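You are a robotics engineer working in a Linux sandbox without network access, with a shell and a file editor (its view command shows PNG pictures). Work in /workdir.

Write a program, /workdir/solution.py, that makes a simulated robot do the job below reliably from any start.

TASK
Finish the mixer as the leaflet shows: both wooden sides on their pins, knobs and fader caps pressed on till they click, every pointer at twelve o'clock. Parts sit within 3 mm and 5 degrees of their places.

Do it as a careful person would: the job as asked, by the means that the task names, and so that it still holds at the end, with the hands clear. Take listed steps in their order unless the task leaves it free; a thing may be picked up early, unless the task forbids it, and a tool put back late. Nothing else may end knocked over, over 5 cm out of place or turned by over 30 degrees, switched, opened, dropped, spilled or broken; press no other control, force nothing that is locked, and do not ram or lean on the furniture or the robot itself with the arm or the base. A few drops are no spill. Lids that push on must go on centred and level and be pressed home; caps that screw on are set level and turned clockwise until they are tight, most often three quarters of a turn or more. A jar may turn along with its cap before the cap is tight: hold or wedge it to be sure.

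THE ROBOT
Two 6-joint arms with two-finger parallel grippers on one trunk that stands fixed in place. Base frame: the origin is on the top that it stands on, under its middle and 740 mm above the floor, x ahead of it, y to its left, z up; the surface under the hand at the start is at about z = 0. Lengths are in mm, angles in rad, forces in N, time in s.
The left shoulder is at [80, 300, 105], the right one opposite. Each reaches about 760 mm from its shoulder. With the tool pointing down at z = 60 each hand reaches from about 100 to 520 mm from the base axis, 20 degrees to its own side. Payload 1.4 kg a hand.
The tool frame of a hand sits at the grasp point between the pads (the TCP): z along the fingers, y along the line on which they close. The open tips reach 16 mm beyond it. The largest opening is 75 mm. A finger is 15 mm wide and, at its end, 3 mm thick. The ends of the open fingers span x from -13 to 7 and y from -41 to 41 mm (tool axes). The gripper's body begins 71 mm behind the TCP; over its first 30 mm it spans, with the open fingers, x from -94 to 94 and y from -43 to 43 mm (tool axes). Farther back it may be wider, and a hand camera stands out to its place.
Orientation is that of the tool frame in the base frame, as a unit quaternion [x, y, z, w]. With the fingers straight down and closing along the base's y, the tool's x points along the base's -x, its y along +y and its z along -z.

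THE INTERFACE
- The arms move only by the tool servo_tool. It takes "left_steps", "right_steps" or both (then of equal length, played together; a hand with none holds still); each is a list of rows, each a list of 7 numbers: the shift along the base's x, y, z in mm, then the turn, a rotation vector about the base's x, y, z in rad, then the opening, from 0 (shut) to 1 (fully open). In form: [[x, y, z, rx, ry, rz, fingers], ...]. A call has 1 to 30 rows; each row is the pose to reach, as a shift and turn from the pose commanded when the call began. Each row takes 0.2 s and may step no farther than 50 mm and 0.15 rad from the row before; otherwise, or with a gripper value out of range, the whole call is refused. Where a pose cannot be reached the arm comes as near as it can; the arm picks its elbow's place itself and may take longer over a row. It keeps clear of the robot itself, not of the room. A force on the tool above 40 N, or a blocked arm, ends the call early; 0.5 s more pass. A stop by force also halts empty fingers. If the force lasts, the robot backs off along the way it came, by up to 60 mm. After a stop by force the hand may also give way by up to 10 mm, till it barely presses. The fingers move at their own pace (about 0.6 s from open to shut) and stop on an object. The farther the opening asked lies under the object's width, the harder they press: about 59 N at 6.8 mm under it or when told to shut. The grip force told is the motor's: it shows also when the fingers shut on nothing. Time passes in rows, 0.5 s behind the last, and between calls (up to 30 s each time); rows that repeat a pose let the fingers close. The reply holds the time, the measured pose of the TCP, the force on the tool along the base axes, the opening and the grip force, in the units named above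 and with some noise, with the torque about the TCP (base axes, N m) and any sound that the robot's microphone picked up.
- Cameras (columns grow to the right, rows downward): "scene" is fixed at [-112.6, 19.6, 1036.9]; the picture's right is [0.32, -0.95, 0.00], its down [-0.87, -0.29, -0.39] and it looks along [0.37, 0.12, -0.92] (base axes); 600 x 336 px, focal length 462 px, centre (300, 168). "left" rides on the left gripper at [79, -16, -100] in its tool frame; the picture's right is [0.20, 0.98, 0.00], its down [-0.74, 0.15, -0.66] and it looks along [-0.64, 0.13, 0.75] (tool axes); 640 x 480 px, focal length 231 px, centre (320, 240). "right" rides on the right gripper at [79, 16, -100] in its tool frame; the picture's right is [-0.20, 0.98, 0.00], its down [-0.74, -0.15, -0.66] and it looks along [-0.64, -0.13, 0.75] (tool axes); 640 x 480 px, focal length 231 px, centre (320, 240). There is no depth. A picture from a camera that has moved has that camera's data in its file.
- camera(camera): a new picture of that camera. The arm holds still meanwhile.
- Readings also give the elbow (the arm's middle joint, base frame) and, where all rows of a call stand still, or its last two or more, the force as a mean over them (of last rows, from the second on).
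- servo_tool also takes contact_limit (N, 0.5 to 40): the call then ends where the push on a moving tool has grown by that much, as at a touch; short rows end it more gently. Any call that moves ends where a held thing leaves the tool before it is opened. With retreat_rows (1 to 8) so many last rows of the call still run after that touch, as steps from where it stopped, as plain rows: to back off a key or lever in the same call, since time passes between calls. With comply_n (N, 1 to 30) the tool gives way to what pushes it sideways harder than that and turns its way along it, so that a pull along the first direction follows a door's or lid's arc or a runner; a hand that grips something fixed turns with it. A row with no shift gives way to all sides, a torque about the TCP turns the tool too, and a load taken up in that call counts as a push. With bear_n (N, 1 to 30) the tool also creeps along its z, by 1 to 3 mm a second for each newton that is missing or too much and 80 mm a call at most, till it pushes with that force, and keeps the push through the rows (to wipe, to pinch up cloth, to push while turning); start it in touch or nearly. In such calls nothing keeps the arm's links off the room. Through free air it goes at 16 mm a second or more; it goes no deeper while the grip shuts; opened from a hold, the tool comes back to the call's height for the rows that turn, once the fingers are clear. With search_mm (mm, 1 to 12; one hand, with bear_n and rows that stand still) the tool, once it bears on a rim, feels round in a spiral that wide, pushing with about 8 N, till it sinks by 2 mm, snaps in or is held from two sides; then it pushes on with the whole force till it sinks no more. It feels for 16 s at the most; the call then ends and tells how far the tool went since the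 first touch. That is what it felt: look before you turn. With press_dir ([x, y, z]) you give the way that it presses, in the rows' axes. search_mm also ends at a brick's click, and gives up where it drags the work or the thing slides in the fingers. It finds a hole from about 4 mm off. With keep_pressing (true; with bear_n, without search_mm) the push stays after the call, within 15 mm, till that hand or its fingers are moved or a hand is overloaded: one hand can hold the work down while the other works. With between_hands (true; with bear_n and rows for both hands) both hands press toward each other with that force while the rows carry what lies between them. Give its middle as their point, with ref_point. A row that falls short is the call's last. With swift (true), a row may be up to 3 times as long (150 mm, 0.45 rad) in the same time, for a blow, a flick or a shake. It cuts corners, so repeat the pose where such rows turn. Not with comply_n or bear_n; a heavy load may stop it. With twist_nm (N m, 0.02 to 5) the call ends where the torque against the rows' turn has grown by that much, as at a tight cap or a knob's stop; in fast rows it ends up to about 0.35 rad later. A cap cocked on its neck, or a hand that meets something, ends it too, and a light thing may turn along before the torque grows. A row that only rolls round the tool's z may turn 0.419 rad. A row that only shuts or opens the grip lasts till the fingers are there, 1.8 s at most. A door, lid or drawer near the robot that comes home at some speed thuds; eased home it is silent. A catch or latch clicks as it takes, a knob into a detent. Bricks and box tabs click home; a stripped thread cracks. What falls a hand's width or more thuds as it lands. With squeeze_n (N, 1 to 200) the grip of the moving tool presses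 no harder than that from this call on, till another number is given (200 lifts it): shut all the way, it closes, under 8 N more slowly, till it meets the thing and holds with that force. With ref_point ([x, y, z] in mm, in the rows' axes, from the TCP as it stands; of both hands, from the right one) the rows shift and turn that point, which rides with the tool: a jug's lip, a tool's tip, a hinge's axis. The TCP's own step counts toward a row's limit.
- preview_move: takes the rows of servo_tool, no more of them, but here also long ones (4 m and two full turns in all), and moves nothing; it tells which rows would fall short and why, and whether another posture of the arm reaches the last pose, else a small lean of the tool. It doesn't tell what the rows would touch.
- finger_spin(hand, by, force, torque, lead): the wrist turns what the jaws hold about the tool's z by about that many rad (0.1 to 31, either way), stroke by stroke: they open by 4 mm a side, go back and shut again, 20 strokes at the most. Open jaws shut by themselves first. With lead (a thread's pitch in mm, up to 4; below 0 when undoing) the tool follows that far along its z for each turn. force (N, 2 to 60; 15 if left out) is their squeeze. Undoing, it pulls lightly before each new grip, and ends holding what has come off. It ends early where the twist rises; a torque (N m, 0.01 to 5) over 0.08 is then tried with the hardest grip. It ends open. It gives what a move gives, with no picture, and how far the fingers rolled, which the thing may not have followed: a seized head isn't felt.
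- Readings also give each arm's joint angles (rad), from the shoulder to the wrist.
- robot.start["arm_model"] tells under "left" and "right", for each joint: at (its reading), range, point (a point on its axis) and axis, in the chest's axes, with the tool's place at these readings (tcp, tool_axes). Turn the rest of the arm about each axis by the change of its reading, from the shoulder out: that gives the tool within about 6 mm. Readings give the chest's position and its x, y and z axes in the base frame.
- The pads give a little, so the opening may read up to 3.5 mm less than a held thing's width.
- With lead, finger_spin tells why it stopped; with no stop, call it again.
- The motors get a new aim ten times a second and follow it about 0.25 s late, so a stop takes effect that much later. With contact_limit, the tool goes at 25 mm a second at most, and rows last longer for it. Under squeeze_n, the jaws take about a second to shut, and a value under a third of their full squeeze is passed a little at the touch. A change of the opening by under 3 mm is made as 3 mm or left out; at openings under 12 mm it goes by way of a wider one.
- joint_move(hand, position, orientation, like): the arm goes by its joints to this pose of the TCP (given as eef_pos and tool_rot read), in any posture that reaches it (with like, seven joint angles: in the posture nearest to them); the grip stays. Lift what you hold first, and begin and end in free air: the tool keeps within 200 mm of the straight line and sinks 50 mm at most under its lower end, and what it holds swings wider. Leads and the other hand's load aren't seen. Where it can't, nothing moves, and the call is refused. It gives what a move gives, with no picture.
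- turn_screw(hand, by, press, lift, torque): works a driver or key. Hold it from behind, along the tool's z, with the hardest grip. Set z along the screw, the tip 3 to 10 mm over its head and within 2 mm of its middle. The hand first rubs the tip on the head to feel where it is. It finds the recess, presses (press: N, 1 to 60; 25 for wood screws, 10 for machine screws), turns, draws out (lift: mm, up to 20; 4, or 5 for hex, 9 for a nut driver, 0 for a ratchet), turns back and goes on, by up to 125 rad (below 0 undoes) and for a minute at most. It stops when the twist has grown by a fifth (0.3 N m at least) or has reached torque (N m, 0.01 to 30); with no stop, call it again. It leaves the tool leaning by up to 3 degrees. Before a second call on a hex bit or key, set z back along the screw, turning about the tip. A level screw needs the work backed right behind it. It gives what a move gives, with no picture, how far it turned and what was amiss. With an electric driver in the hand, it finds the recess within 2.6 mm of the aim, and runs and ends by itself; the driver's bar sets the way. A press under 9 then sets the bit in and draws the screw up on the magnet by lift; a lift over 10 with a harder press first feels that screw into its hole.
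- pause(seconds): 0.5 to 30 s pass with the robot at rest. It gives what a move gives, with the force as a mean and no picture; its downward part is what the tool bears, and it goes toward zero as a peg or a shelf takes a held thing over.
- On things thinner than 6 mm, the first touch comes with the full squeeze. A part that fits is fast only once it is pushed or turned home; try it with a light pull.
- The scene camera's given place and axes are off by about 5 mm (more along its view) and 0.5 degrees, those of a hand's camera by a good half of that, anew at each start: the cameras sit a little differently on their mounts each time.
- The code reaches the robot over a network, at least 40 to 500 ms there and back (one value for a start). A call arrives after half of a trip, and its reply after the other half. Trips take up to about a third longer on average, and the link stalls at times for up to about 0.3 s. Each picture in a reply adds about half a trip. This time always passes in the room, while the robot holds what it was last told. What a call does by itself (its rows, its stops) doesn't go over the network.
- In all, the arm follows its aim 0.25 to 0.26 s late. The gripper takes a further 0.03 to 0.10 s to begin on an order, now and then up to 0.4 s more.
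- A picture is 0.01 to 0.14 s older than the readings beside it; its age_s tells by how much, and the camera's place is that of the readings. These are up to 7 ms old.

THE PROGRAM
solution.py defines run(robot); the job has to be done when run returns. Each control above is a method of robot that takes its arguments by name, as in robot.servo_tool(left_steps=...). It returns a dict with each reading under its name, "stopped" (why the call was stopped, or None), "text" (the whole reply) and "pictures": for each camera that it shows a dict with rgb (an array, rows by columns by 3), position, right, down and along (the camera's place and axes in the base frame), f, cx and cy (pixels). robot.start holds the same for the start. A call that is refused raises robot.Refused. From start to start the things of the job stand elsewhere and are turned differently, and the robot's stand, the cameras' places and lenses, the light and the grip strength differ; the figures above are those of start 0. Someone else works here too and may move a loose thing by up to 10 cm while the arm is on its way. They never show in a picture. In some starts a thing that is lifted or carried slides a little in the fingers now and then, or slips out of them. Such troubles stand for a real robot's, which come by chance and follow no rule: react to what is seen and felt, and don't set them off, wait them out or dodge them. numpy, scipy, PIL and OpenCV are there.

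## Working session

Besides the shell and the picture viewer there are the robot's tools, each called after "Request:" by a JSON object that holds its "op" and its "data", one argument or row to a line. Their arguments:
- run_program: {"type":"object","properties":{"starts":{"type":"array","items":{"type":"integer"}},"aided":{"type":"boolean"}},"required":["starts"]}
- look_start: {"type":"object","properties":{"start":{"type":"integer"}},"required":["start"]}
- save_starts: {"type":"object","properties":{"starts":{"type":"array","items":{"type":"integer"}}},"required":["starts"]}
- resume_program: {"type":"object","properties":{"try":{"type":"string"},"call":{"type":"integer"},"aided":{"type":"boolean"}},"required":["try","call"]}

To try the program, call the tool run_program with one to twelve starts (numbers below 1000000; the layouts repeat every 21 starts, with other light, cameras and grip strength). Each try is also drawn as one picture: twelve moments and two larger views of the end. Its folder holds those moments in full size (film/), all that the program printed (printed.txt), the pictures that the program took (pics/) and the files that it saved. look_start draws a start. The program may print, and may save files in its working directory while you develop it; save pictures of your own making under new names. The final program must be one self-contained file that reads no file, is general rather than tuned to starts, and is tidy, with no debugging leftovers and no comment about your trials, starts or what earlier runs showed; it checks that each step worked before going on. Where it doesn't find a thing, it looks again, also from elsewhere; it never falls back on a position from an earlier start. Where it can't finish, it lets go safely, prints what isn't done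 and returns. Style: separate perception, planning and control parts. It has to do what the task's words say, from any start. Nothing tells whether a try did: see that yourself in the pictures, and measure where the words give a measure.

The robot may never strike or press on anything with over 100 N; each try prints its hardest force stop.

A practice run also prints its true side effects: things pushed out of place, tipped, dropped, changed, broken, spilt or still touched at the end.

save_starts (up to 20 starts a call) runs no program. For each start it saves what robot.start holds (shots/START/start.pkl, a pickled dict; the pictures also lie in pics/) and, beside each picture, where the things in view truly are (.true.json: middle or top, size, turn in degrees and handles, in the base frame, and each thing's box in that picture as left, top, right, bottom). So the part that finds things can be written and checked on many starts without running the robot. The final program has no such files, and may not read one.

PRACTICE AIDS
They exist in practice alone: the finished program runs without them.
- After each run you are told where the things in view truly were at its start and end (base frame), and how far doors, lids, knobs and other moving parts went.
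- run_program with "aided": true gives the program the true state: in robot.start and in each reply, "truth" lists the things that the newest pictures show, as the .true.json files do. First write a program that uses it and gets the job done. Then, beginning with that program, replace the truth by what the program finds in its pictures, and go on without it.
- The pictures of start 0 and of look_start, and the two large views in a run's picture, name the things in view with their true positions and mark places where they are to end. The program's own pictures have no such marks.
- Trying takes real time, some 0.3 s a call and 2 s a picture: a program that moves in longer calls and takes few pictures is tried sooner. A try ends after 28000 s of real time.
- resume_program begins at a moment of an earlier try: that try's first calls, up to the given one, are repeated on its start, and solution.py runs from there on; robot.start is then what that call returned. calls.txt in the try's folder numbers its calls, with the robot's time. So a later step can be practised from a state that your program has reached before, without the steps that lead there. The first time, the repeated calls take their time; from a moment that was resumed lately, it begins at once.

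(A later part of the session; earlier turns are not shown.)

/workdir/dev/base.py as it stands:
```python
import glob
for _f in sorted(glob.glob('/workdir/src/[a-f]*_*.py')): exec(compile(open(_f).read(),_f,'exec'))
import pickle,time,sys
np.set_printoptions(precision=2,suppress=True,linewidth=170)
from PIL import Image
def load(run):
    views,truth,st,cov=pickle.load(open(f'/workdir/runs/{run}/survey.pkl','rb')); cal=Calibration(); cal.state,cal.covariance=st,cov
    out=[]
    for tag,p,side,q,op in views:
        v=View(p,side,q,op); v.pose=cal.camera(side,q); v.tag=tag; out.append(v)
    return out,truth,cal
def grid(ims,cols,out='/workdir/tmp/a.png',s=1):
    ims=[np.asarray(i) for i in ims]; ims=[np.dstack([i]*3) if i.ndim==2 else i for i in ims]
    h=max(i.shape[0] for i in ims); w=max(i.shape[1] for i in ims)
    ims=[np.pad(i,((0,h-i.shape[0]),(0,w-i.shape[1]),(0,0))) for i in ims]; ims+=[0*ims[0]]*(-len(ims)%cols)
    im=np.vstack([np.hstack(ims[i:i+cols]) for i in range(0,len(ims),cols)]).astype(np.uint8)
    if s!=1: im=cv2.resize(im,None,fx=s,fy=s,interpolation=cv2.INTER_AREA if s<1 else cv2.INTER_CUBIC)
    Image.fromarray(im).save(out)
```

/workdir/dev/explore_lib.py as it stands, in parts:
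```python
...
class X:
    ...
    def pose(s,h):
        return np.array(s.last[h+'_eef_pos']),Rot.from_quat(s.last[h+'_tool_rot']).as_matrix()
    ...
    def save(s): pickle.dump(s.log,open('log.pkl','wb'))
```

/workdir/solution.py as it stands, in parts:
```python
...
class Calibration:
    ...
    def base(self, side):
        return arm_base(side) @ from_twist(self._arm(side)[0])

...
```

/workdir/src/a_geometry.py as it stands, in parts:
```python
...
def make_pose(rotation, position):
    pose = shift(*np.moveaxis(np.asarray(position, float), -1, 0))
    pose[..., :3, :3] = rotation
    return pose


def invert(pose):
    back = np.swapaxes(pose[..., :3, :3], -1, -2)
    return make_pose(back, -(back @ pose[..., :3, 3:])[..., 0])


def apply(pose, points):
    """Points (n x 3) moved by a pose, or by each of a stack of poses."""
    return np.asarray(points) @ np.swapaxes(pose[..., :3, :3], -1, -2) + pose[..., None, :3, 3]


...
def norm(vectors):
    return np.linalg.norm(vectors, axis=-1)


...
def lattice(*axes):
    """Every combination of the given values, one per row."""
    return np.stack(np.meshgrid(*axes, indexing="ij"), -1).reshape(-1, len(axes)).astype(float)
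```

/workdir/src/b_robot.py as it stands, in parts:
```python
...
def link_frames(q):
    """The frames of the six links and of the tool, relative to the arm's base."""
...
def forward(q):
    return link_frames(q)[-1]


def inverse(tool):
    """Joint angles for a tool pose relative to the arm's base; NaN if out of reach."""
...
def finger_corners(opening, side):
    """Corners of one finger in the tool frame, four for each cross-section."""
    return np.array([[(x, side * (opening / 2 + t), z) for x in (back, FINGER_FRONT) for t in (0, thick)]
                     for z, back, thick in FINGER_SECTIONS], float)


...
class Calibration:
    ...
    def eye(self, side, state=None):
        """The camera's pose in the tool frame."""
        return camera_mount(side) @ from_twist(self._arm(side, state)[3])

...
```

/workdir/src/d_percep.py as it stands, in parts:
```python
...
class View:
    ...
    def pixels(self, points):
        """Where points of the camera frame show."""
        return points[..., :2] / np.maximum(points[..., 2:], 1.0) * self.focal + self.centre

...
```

View /workdir/tmp/a.png

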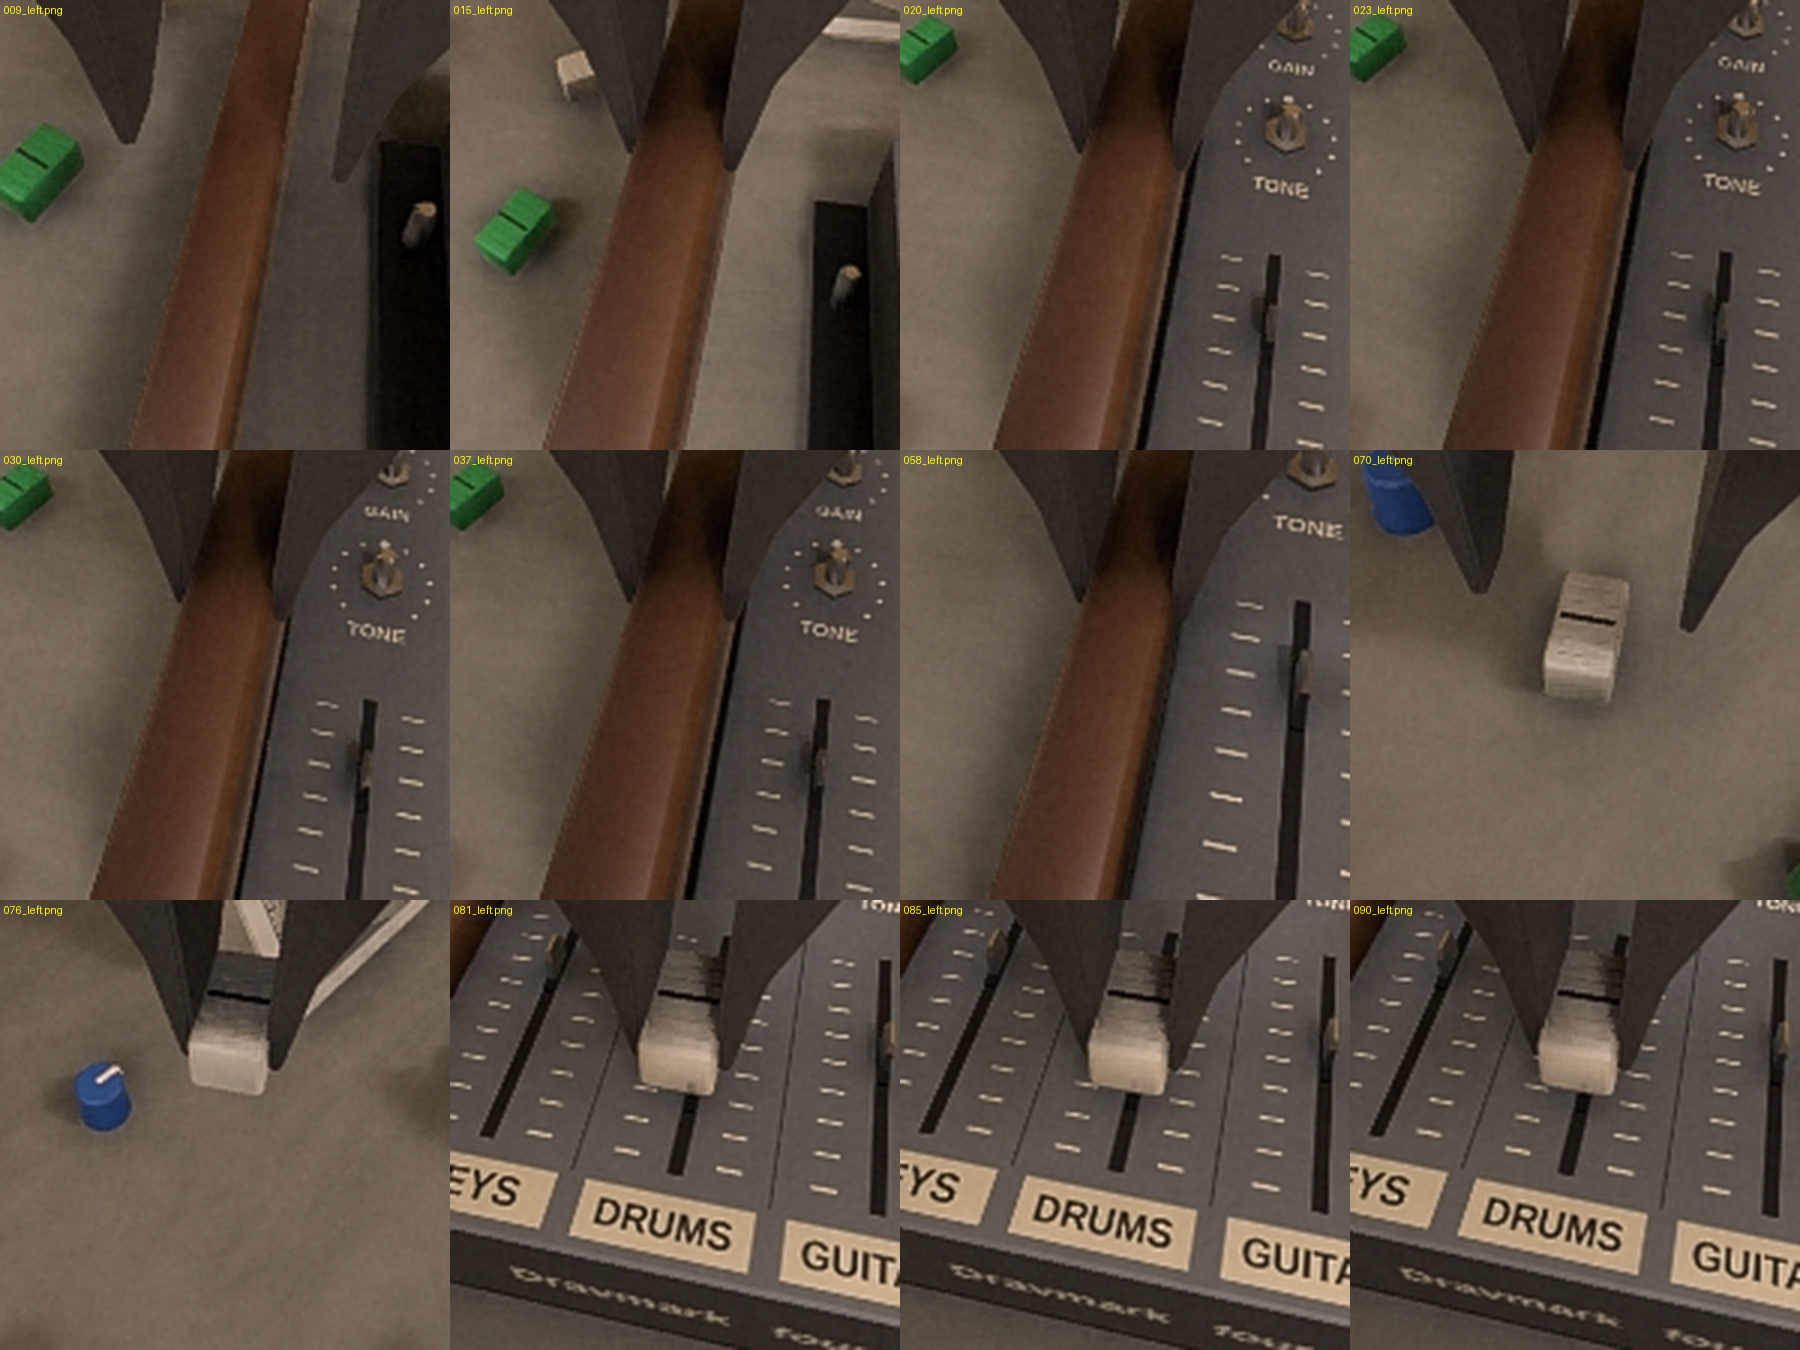

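View /workdir/tmp/b.png

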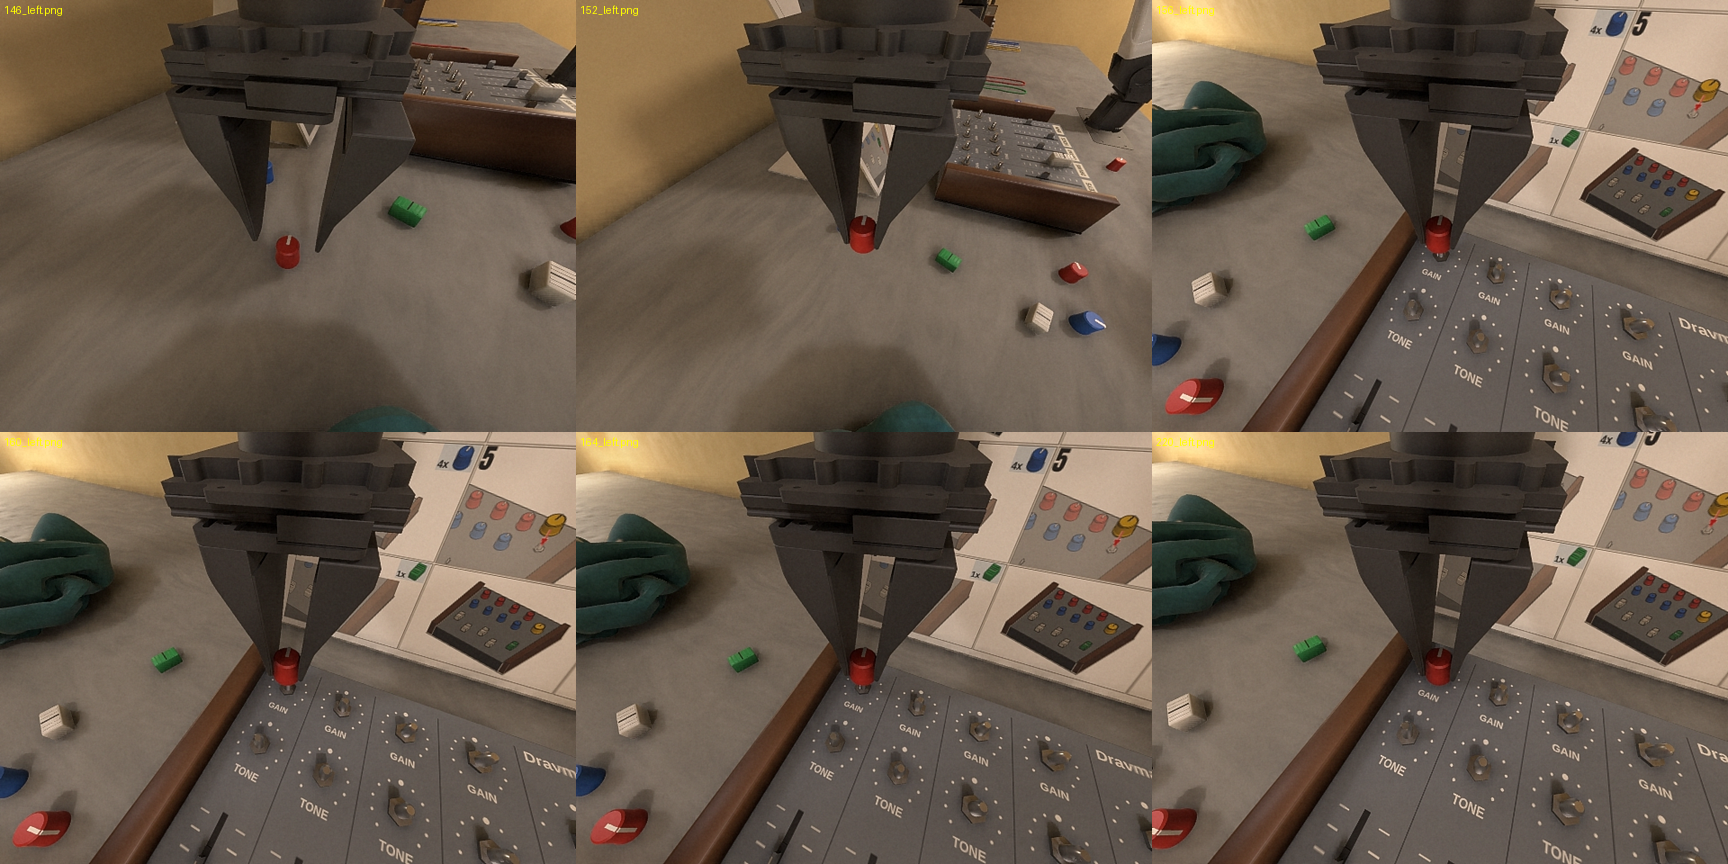

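```bash
cd /workdir; cat > tmp/z1.py <<'E'
exec(open('/workdir/dev/base.py').read())
ims=[]
for f,(u,v) in (('146',(320,201)),('152',(321,221)),('156',(321,221)),('220',(321,221)),('156',(593,40)),('070',(322,198)),('081',(323,215)),('152',(73,123))):
    im=np.array(Image.open(f'runs/012_start13/pics/{f}_left.png').convert('RGB')); r=28 if u<500 else 38
    c=im[v-r:v+r,u-r:u+r][::-1,::-1]; ims.append(cv2.resize((255*(c/255)**.75).astype(np.uint8),(448,448),interpolation=cv2.INTER_CUBIC))
grid(ims,4)
log=pickle.load(open('runs/012_start13/log.pkl','rb')); print(len(log)); print([(i,l[0]) for i,l in enumerate(log)][140:160])
E
python3 tmp/z1.py; sed -n 40,67p dev/explore_lib.py; sed -n '/^def run/,$p' runs/012_start13/solution.py
```

```text
192
[(140, 'servo_tool'), (141, 'camera'), (142, 'servo_tool'), (143, 'servo_tool'), (144, 'servo_tool'), (145, 'servo_tool'), (146, 'camera'), (147, 'servo_tool'), (148, 'servo_tool'), (149, 'servo_tool'), (150, 'servo_tool'), (151, 'camera'), (152, 'servo_tool'), (153, 'servo_tool'), (154, 'servo_tool'), (155, 'servo_tool'), (156, 'camera'), (157, 'servo_tool'), (158, 'servo_tool'), (159, 'servo_tool')]
        return np.array(s.last[h+'_eef_pos']),Rot.from_quat(s.last[h+'_tool_rot']).as_matrix()
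    def q(s,h): return qread(h,s.last[h+'_joint angles'])
    def poses(s,h,poses,g=None,quiet=False,**kw):
        if g is not None: s.grip[h]=g
        for i in range(0,len(poses),30):
            p0,R0=s.cmd[h]
            rows=[[float(v) for v in list(p-p0)+list(Rot.from_matrix(R@R0.T).as_rotvec())+[s.grip[h]]] for p,R in poses[i:i+30]]
            s.cmd[h]=poses[i:i+30][-1]
            r=s.call('servo_tool',**{h+'_steps':rows},**kw)
        p,R=s.pose(h)
        extra=[l for l in r['text'].split('\n') if not l.startswith(('clock','left_','right_','chest','left joints','right joints'))]
        if not quiet: print(h[0],'at',p,'lag',p-s.cmd[h][0],'dq',((s.q(h)-ik(h,*s.cmd[h]))*1000).round(),'F',r[h+'_wrist_force'],'op',r[h+'_opening'],r['stopped'] or '',r['clock'],extra or '')
        return r
    def line(s,h,p,R=None,step=40,hold=1,n=None,**kw):
        p0,R0=s.cmd[h]; R=R0 if R is None else R; p=np.array(p,float)
        rv=Rot.from_matrix(R@R0.T).as_rotvec()
        n=n or max(1,int(np.ceil(max(np.linalg.norm(p-p0)/step,np.linalg.norm(rv)/0.14))))
        P=[(p0+(p-p0)*(i+1)/n,Rot.from_rotvec(rv*(i+1)/n).as_matrix()@R0) for i in range(n)]
        return s.poses(h,P+[P[-1]]*hold,**kw)
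    def rel(s,h,d,**kw): return s.line(h,s.cmd[h][0]+np.array(d),**kw)
    def joint(s,h,p,R,hold=1,**kw):
        q0=ik(h,*s.cmd[h]); q1=ik(h,p,R)
        for n in range(1,90):
            P=[fk(h,q0+(q1-q0)*i/n) for i in range(n+1)]
            if all(np.linalg.norm(a[0]-b[0])<45 and Rot.from_matrix(a[1]@b[1].T).magnitude()<.14 for a,b in zip(P,P[1:])): break
        return s.poses(h,P[1:]+[P[-1]]*hold,**kw)
    def pic(s,c): return s.call('camera',camera=c)['pictures'][c]
    def save(s): pickle.dump(s.log,open('log.pkl','wb'))
def run(robot):
    x=Y(robot); x.setup(); h='left'
    def trials(M,S,tip,offs,hover=6,depth=4,amp=1.3):
        for off in offs:
            print('off',off); E=x.over(h,M,S,tip+hover,j=False)
            d=S[:3,:3]@(np.r_[off,0]-E[:3,3]*[1,1,0]); Z=E[2,3]-tip+depth
            n=int(Z/1.0); x.shake(h,[d+[0,0,-Z*(i+1)/n] for i in range(n)]+[d+[0,0,-Z]]*3,[2.2,1.8]+[amp]*(n-2)+[1.2,.9,.6]); E=x.rep(h,M,S)
            if off is not offs[-1]: x.rel(h,[0,0,Z+6],quiet=True,step=6)
    def press(M,S,n=16):
        for i in range(n):
            r=x.rel(h,[0,0,-3],quiet=True); E=x.rep(h,M,S)
            if r['stopped'] or r[h+'_wrist_force'][2]>22 or r.get('heard'): break
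        x.pic(h); x.go(h,x.W(h)); x.rep(h,M,S); x.rel(h,[0,0,0],g=.4,hold=2); x.rel(h,[0,0,40],step=15); x.settle(h); x.look(h)
    try:
        x.go(h,T(tool(-30,5),[340,120,125]),True); x.settle(h); x.look(h)
        M=x.pick(h,PANV,at(326,150,0,-88),T(tool(90),[0,-15,54-8+16]))
        S=x.cal.face()@at(-114,0,0)
        x.over(h,M,S,7); trials(M,S,-20,[(0,0),(-1,1.5),(-.5,0)],hover=26,depth=3)
        press(M,S)
        M=x.pick(h,CAPV,at(398,211,0,37),T(tool(-90),[0,0,19]),wl=1)
        S=x.cal.face()@at(-42,-55,0,180)
        x.over(h,M,S,18); trials(M,S,11,[(0,0),(1,0),(-1,0),(0,1.5),(0,-1.5),(2,0),(0,3),(0,0)])
        press(M,S)
        M=x.pick(h,knobV(),at(402,292,0,-167),T(tool(90),[0,0,19]))
        S=x.cal.face()@at(-82,68,0,12)
        x.over(h,M,S,18); trials(M,S,13,[(0,0),(1,0),(-1,0),(0,1),(0,-1),(2,0),(-2,0),(0,2),(0,-2),(0,0)])
        press(M,S)
    finally: x.save()
```

View /workdir/tmp/a.png

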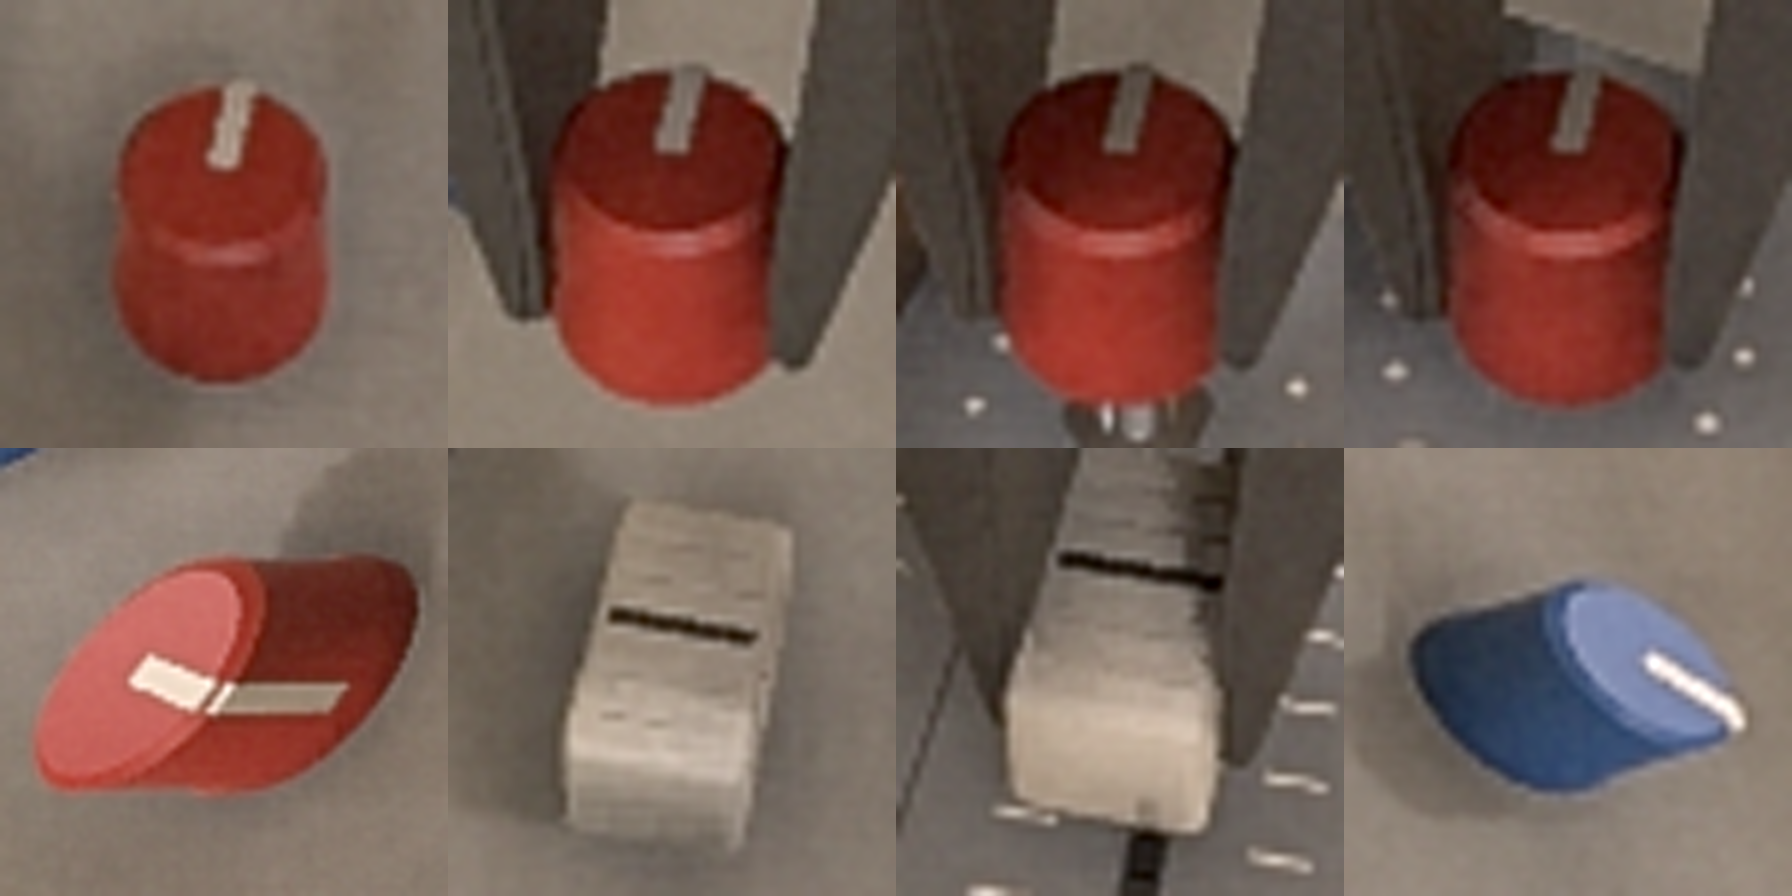

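```bash
cd /workdir; cat > tmp/k2.py <<'E'
exec(open('/workdir/dev/base.py').read())
rows=[]
import glob
for f in glob.glob('runs/*/log.pkl'):
  log=pickle.load(open(f,'rb'))
  for l in log[1:]:
    if l[0]!='servo_tool' or 'left_steps' not in l[1] or len(l)<4: continue
    r=l[2]; a=r['left_joint angles']; t=forward([-a[0],a[1],a[3],a[4],a[5]-np.pi/2,a[6]]); t[:3,3]=np.array(r['left_eef_pos'])-[60,300,105]; q=inverse(t)
    p,R=l[3]['left']; qc=inverse(make_pose(R,p-[60,300,105]))
    Fr=link_frames(q); ax=np.array([Fr[j][:3,k] for j,k in enumerate((Z,Y,Y,Y,X,Z))]); pts=np.array([Fr[j][:3,3] for j in range(6)])
    tau=np.cross(ax,(t[:3,3]-pts)/1000)@np.array(r['left_wrist_force'])+ax@np.array(r['left_torque'])
    rows.append(np.r_[(q-qc)*1000,tau,r['left_wrist_force'][2],(t[:3,3]-p+[60,300,105])])
    if '012' in f and abs(rows[-1][-1])>5: print(rows[-1].round(1))
R=np.array(rows); R=R[np.isfinite(R).all(1)]
for j in range(6): print(j,np.polyfit(R[:,j],R[:,6+j],1)*[1000,1],np.corrcoef(R[:,j],R[:,6+j])[0,1].round(2))
E
python3 tmp/k2.py
```

```text
[ 3.2 20.   3.6 -4.1 -2.2 -3.9 -0.3  0.7  0.1 -0.5 -0.2  0.1 -2.3  0.9  0.4 -6.3]
[  1.4 -37.  -34.7  42.4  -6.8 -12.    0.1  -3.2  -2.8   0.2  -0.3   0.   12.1  -1.    0.4  18.7]
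[ -0.9  -8.2 -15.3  18.    0.8  -0.6   0.4  -1.1  -0.9  -0.    0.2   0.    3.6   0.3  -0.4   5.9]
[ -1.  -11.1 -18.   23.7   0.8  -0.4   0.1  -1.4  -1.7  -0.2  -0.1   0.1   5.6   0.   -0.2   7.4]
[ -1.3 -13.8 -26.7  35.1   0.8  -0.2   0.1  -2.1  -2.2  -0.1  -0.2   0.    8.2   0.   -0.3  10.3]
[ -0.5 -14.9 -36.3  47.9  -1.2  -2.    0.3  -2.6  -2.7  -0.   -0.1   0.   10.4  -0.1  -0.3  13.1]
[  0.5 -24.  -37.9  52.6  -1.2  -2.    0.1  -2.6  -2.2   0.4  -0.2   0.   10.7   0.    0.   15.9]
[ -0.1 -30.2 -43.7  62.5  -1.2  -1.4   0.   -3.4  -3.4   0.   -0.3   0.1  13.4  -0.3   0.   19. ]
[  1.9 -34.4 -50.2  72.2  -3.2  -3.4   0.2  -4.2  -4.2  -0.   -0.4   0.2  16.4  -0.1   0.2  21.8]
[  0.6 -38.9 -56.9  82.6  -3.2  -4.1   0.2  -4.5  -4.6  -0.1  -0.4   0.1  17.5  -0.4   0.   24.7]
[ -3.2 -10.4 -13.6   9.2  -2.6   4.8  -0.3  -0.5  -0.8  -0.3  -0.1   0.    1.6   1.7  -2.4   6.6]
[  1.8 -15.8  -5.    6.1   0.3  -4.3   0.2  -0.4  -0.4  -0.1   0.1   0.    1.2   1.7   0.3   6.5]
[ -0.1   2.2  23.9 -15.    0.3  -2.4   0.4   0.4   0.4   0.    0.1  -0.1  -1.5  -1.4   0.5  -6.4]
[-0.   4.8 15.7 -8.6  0.5 -1.1 -0.   0.3  0.3  0.   0.1 -0.1 -1.2 -1.4  1.9 -5.2]
[  0.9   4.4  16.2 -11.7   0.5  -1.   -0.    0.4   0.2  -0.1   0.1   0.   -1.3  -0.7   1.5  -5.3]
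[  2.5   3.9  16.6 -10.7  -0.7  -2.6   0.1   0.4   0.5   0.    0.2  -0.1  -1.6  -0.6   2.   -5.2]
[  2.3   7.5  17.7 -10.9  -0.1  -3.   -0.3   0.7   0.5  -0.   -0.   -0.   -2.3  -0.8   2.3  -6.5]
[  1.6  -8.2 -14.8  15.3  -1.1  -4.2   0.2  -1.   -1.1  -0.3  -0.1   0.1   3.1   0.9  -0.4   6.2]
[  1.2 -10.5 -23.6  26.4  -1.1  -3.8   0.3  -1.8  -2.   -0.4  -0.1   0.1   6.1   0.8  -0.5   9.1]
[  0.4 -17.4 -26.6  31.2  -1.1  -3.    0.4  -2.1  -2.   -0.2  -0.1   0.1   7.2   0.6  -0.7  11.9]
[  1.4 -17.4 -33.6  41.4  -1.1  -3.9   0.2  -2.3  -2.4  -0.3  -0.3   0.1   8.2   0.7  -0.3  13.7]
[ 1.4  8.1 16.  -9.1  0.  -1.4  0.   0.5  0.4 -0.1  0.1  0.  -1.9 -0.7  1.7 -6.3]
[ -0.1 -14.1  -9.7  11.7  -0.5   0.9   0.2  -0.2  -0.1   0.1   0.1  -0.    0.9   1.5  -0.3   6.9]
[-1.3 14.   5.6  2.3 -0.5 -3.9 -0.2  0.5  0.6  0.2 -0.1  0.1 -1.7 -1.4 -0.3 -5.8]
[  3.1 -15.5  -4.7   5.3   3.   -4.2   0.2  -0.4  -0.3   0.    0.   -0.    1.3   1.1   1.4   6.3]
[  3.7   1.8  18.7 -12.7   1.4  -2.4  -0.1   0.4   0.7   0.4   0.   -0.1  -1.1  -0.5   2.2  -5.2]
[  2.8  -4.  -14.3  15.9  -3.5  -1.5  -0.   -1.5  -1.5  -0.3  -0.2   0.1   4.5   0.5   0.2   5.1]
[  2.6  -5.4 -23.9  27.   -3.5  -2.2   0.   -1.6  -1.9  -0.6  -0.2   0.1   4.6   0.5   0.1   8. ]
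[  3.  -10.2 -28.2  33.1  -5.5  -2.7   0.2  -2.4  -2.4  -0.6  -0.2   0.1   7.    0.4   0.   10.8]
[  2.5 -16.8 -30.3  36.8  -5.5  -2.1   0.7  -2.6  -2.3  -0.3   0.    0.1   7.9   0.3  -0.2  13.6]
[  2.9 -16.9 -37.6  47.2  -5.5  -2.5   0.4  -2.9  -2.5  -0.2  -0.2   0.1   8.8   0.1   0.1  15.5]
[ 2.9  6.3 13.1 -5.6 -1.   0.1 -0.3  0.7  1.   0.5  0.1 -0.1 -2.  -0.9  1.6 -5.2]Traceback (most recent call last):
  File "/workdir/tmp/k2.py", line 7, in <module>
    if l[0]!='servo_tool' or 'left_steps' not in l[1] or len(l)<4: continue
       ~^^^
KeyError: 0
```

```bash
cd /workdir; cat > tmp/st1.py <<'E'
exec(open('/workdir/dev/base.py').read())
L=pickle.load(open('tmp/layouts.pkl','rb'))
def fill(view, points, mask, value=1):
    hull=cv2.convexHull(np.clip(view.pixels(points),-3000,3000).astype(np.int32)); cv2.fillConvexPoly(mask,hull,value)
def hand_mask(view, eye):
    mask=np.zeros(view.rgb.shape[:2],np.uint8); back=invert(eye)
    for s in (1,-1):
        c=finger_corners(view.opening,s)
        for a,b in zip(c,c[1:]): fill(view,apply(back,np.vstack([a,b])),mask)
    fill(view,apply(back,lattice([-70,8],[-46,46],[-68,-101])),mask)
    fill(view,apply(back,lattice([-70,0],[-32,32],[-101,-125])),mask)
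    return cv2.dilate(mask,np.ones((9,9),np.uint8))
def stereo(a,b,cal,show=None):
    base=b.pose[:3,3]-a.pose[:3,3]; right=base/norm(base)
    ahead=a.pose[:3,Z]+b.pose[:3,Z]; ahead-=right*(ahead@right); ahead/=norm(ahead)
    axes=np.c_[right,np.cross(ahead,right),ahead]; f=150; size=(520,330)
    K=np.array([[f,0,size[0]/2],[0,f,size[1]/2],[0,0,1]]); ims=[]; oks=[]
    for v in (a,b):
        own=np.array([[v.focal,0,v.centre[0]-.5],[0,v.focal,v.centre[1]-.5],[0,0,1]])
        H=K@axes.T@v.pose[:3,:3]@np.linalg.inv(own)
        g=cv2.GaussianBlur(cv2.cvtColor(v.rgb,cv2.COLOR_RGB2GRAY),(0,0),.8)
        ims.append(cv2.warpPerspective(g,H,size)); oks.append(cv2.erode(cv2.warpPerspective(1-hand_mask(v,cal.eye(v.side)),H,size),np.ones((5,5)))>0)
    sg=cv2.StereoSGBM_create(0,96,5,P1=200,P2=1600,disp12MaxDiff=1,uniquenessRatio=12,speckleWindowSize=150,speckleRange=1)
    d=sg.compute(*ims)/16
    g=ims[0].astype(np.float32); tex=cv2.blur(abs(cv2.Sobel(np.log(g+15),-1,1,0)),(5,5))/8
    v,u=np.nonzero((d>8)&oks[0]&(tex>.012)); k=oks[1][v,np.clip(u-d[v,u].round().astype(int),0,None)]; u,v=u[k],v[k]
    z=f*norm(base)/d[v,u]; P=a.pose[:3,3]+(np.c_[(u-K[0,2])/f,(v-K[1,2])/f,np.ones(len(u))]*z[:,None])@axes.T
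    if show is not None:
        h=np.zeros(d.shape+(3,),np.uint8); h[v,u]=cv2.applyColorMap(np.clip((P[:,2]+30)*255/280,0,255).astype(np.uint8)[:,None],cv2.COLORMAP_TURBO)[:,0,::-1]
        show+= [np.dstack([ims[0]]*3)*np.uint8(1),np.dstack([ims[1]]*3),h]
    return P
if __name__=='__main__':
  tops=[]; show=[]
  for s in (0,1,2,9,3,4,6,16):
    V,T,cal=load(f'013_start{s}'); C=[]; t=time.time()
    for side in (1,-1):
        W=[v for v in V if v.side==side and v.tag=='low']
        for a,b in zip(W,W[1:]): C.append(stereo(a,b,cal,show if s==2 else None))
    print(s,time.time()-t)
    im=np.zeros((425,210,3),np.uint8); P=np.vstack(C); P=P[(P[:,2]<250)&(P[:,2]>-30)]; P=P[np.argsort(P[:,2])]
    u=((P[:,0]+60)/4).astype(int); v=((850-P[:,1])/4).astype(int); k=(u>=0)&(u<210)&(v>=0)&(v<425)
    im[v[k],u[k]]=cv2.applyColorMap(np.clip((P[k,2]+30)*255/280,0,255).astype(np.uint8)[:,None],cv2.COLORMAP_TURBO)[:,0,::-1]
    for t in L[s]:
        if 'knob' in t['name'] or 'cap' in t['name']: cv2.circle(im,(int((t['centre'][0]+60)/4),int((850-t['centre'][1])/4)),3,(255,255,255),1)
    tops.append(im)
  grid(tops,4,s=2); grid(show[3:9]+show[18:27],3,'tmp/b.png',s=.8)
E
python3 tmp/st1.py
```

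```text
0 0.33518552780151367
1 0.33116841316223145
2 0.351912260055542
9 0.3173182010650635
3 0.16303730010986328
4 0.17213845252990723
6 0.15975666046142578
16 0.16135907173156738
```

View /workdir/tmp/a.png

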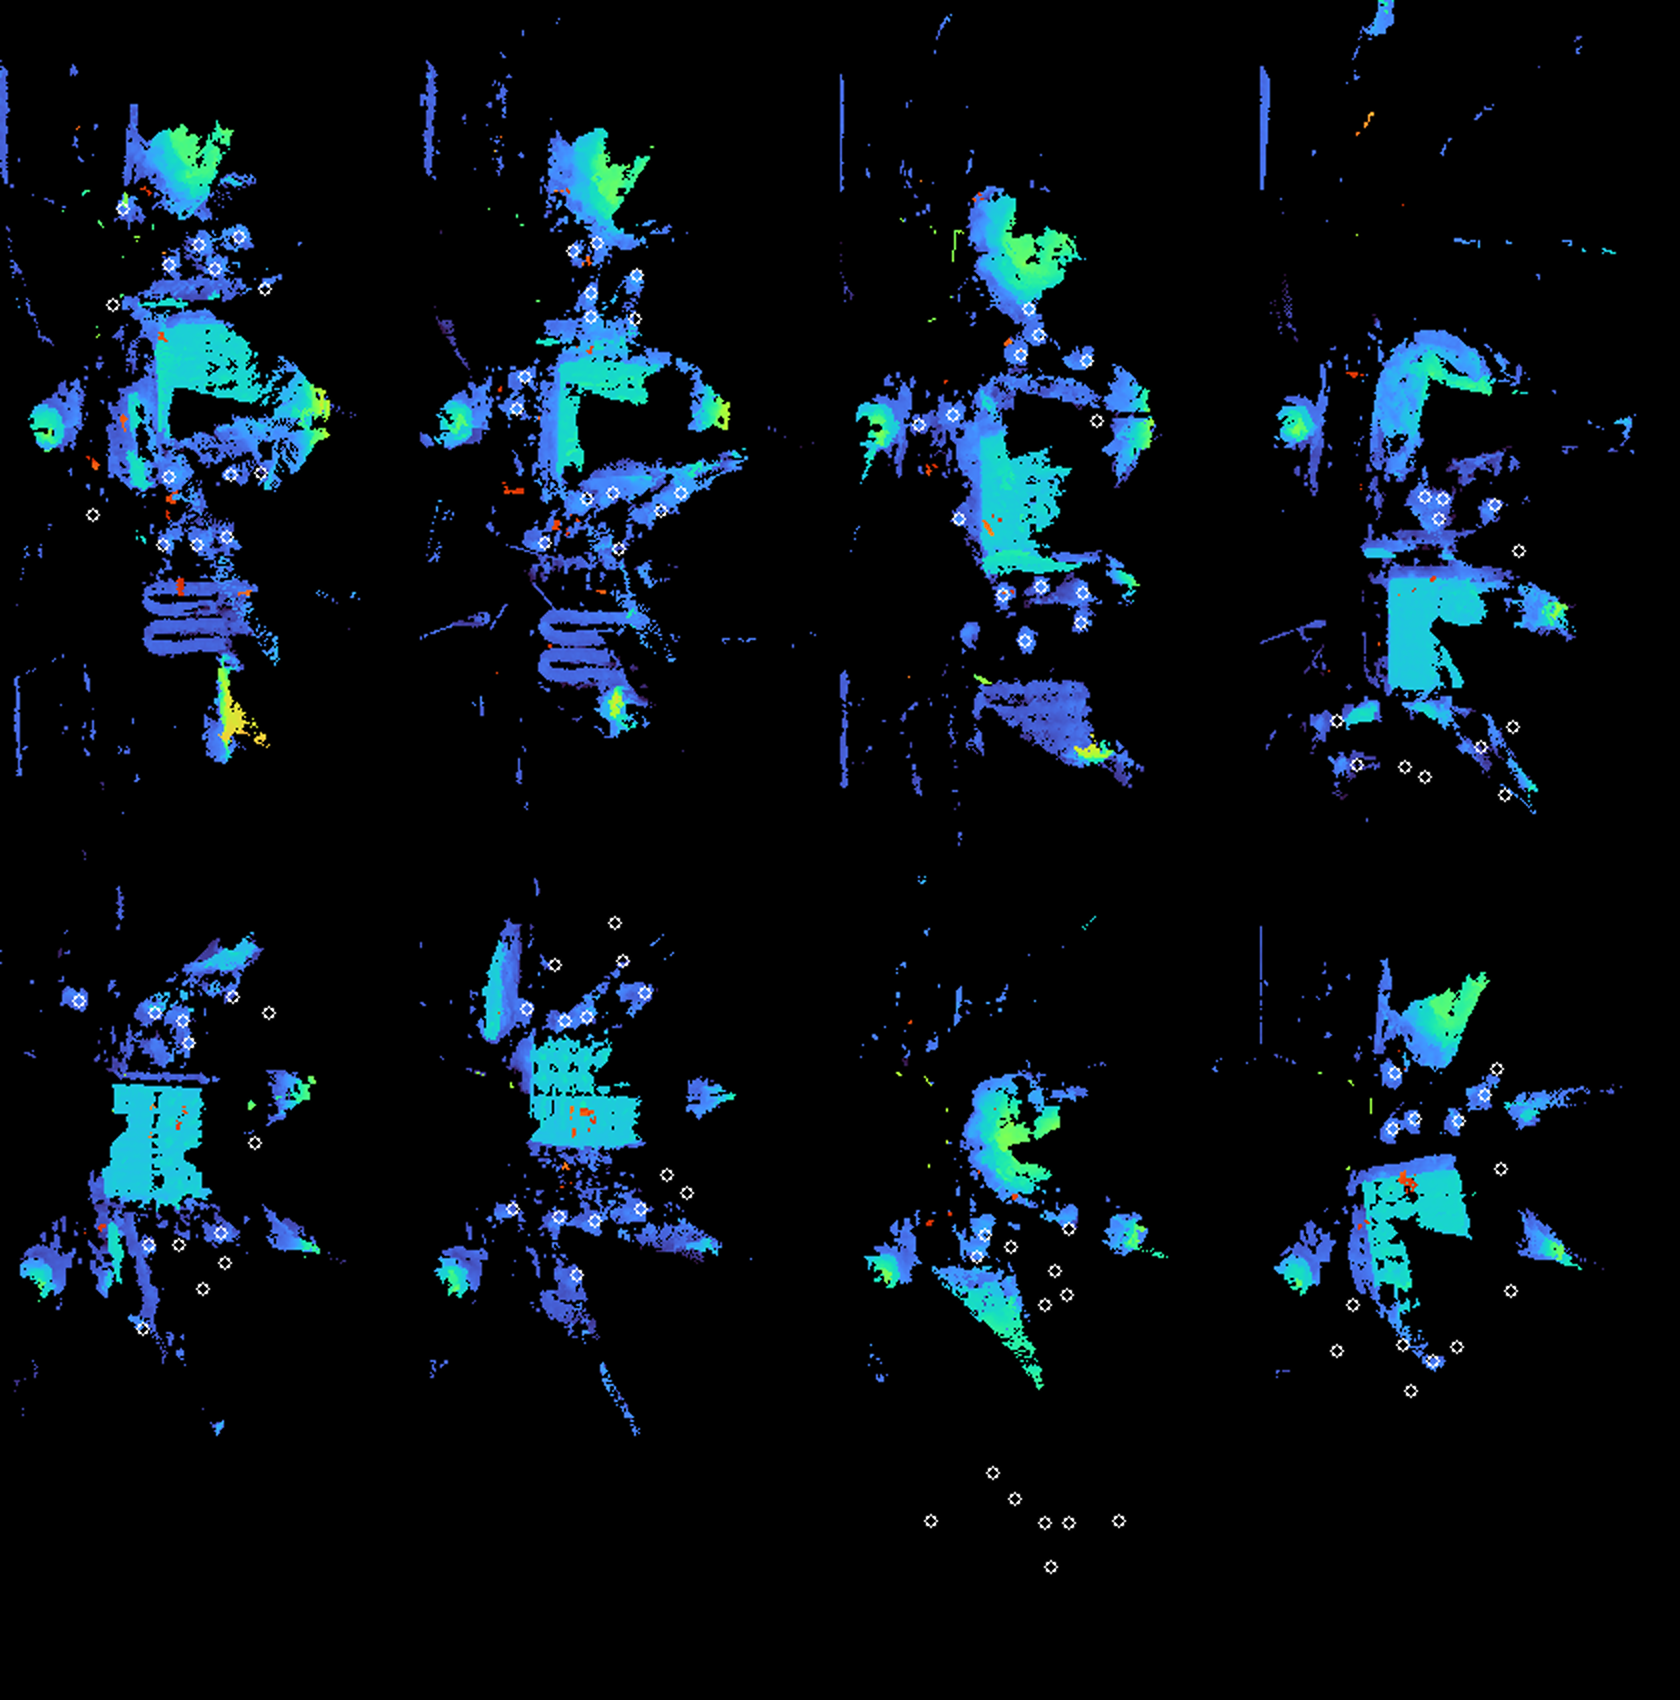

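View /workdir/tmp/b.png

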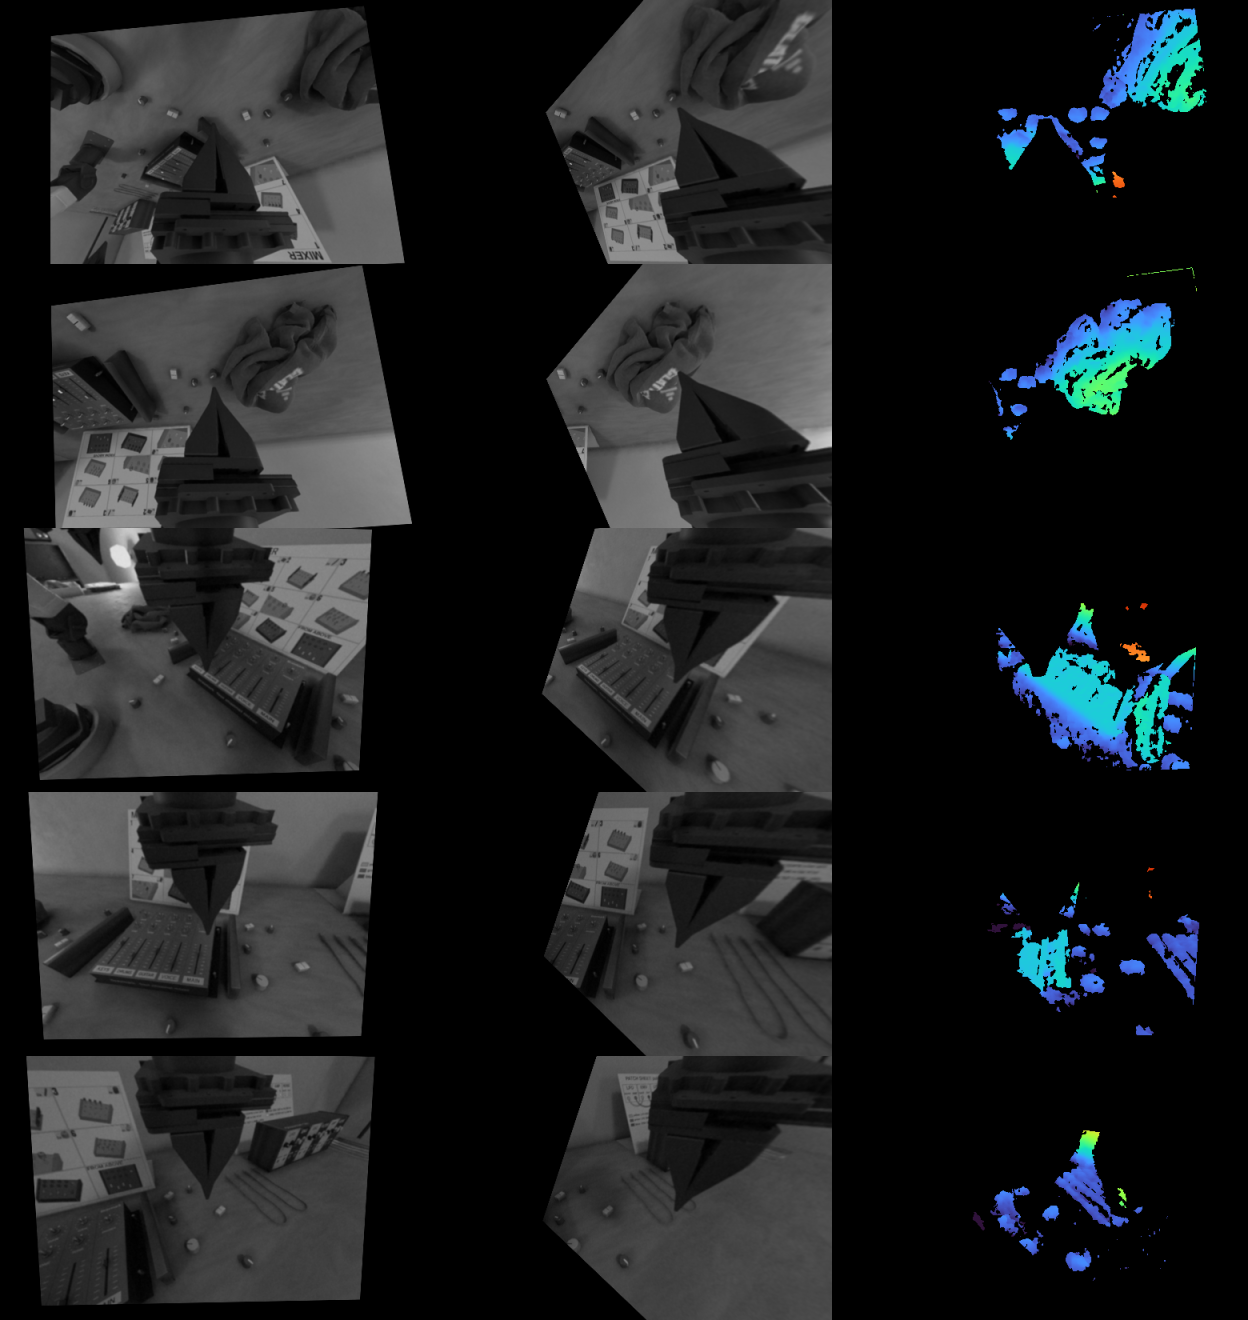

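```bash
cd /workdir; sed -i "s/        W=\[v for v in V if v.side==side and v.tag=='low'\]/      for tag in ('high',):\n        W=[v for v in V if v.side==side and v.tag==tag]/" tmp/st1.py; python3 tmp/st1.py; python3 -c "
from PIL import Image
im=Image.open('/workdir/tmp/a.png'); im.resize((im.width*2//3,im.height*2//3)).save('/workdir/tmp/a.png')"
```

```text
0 0.32329583168029785
1 0.31307029724121094
2 0.33394479751586914
9 0.2993452548980713
3 0.14828896522521973
4 0.14995121955871582
6 0.1505424976348877
16 0.15017366409301758
```

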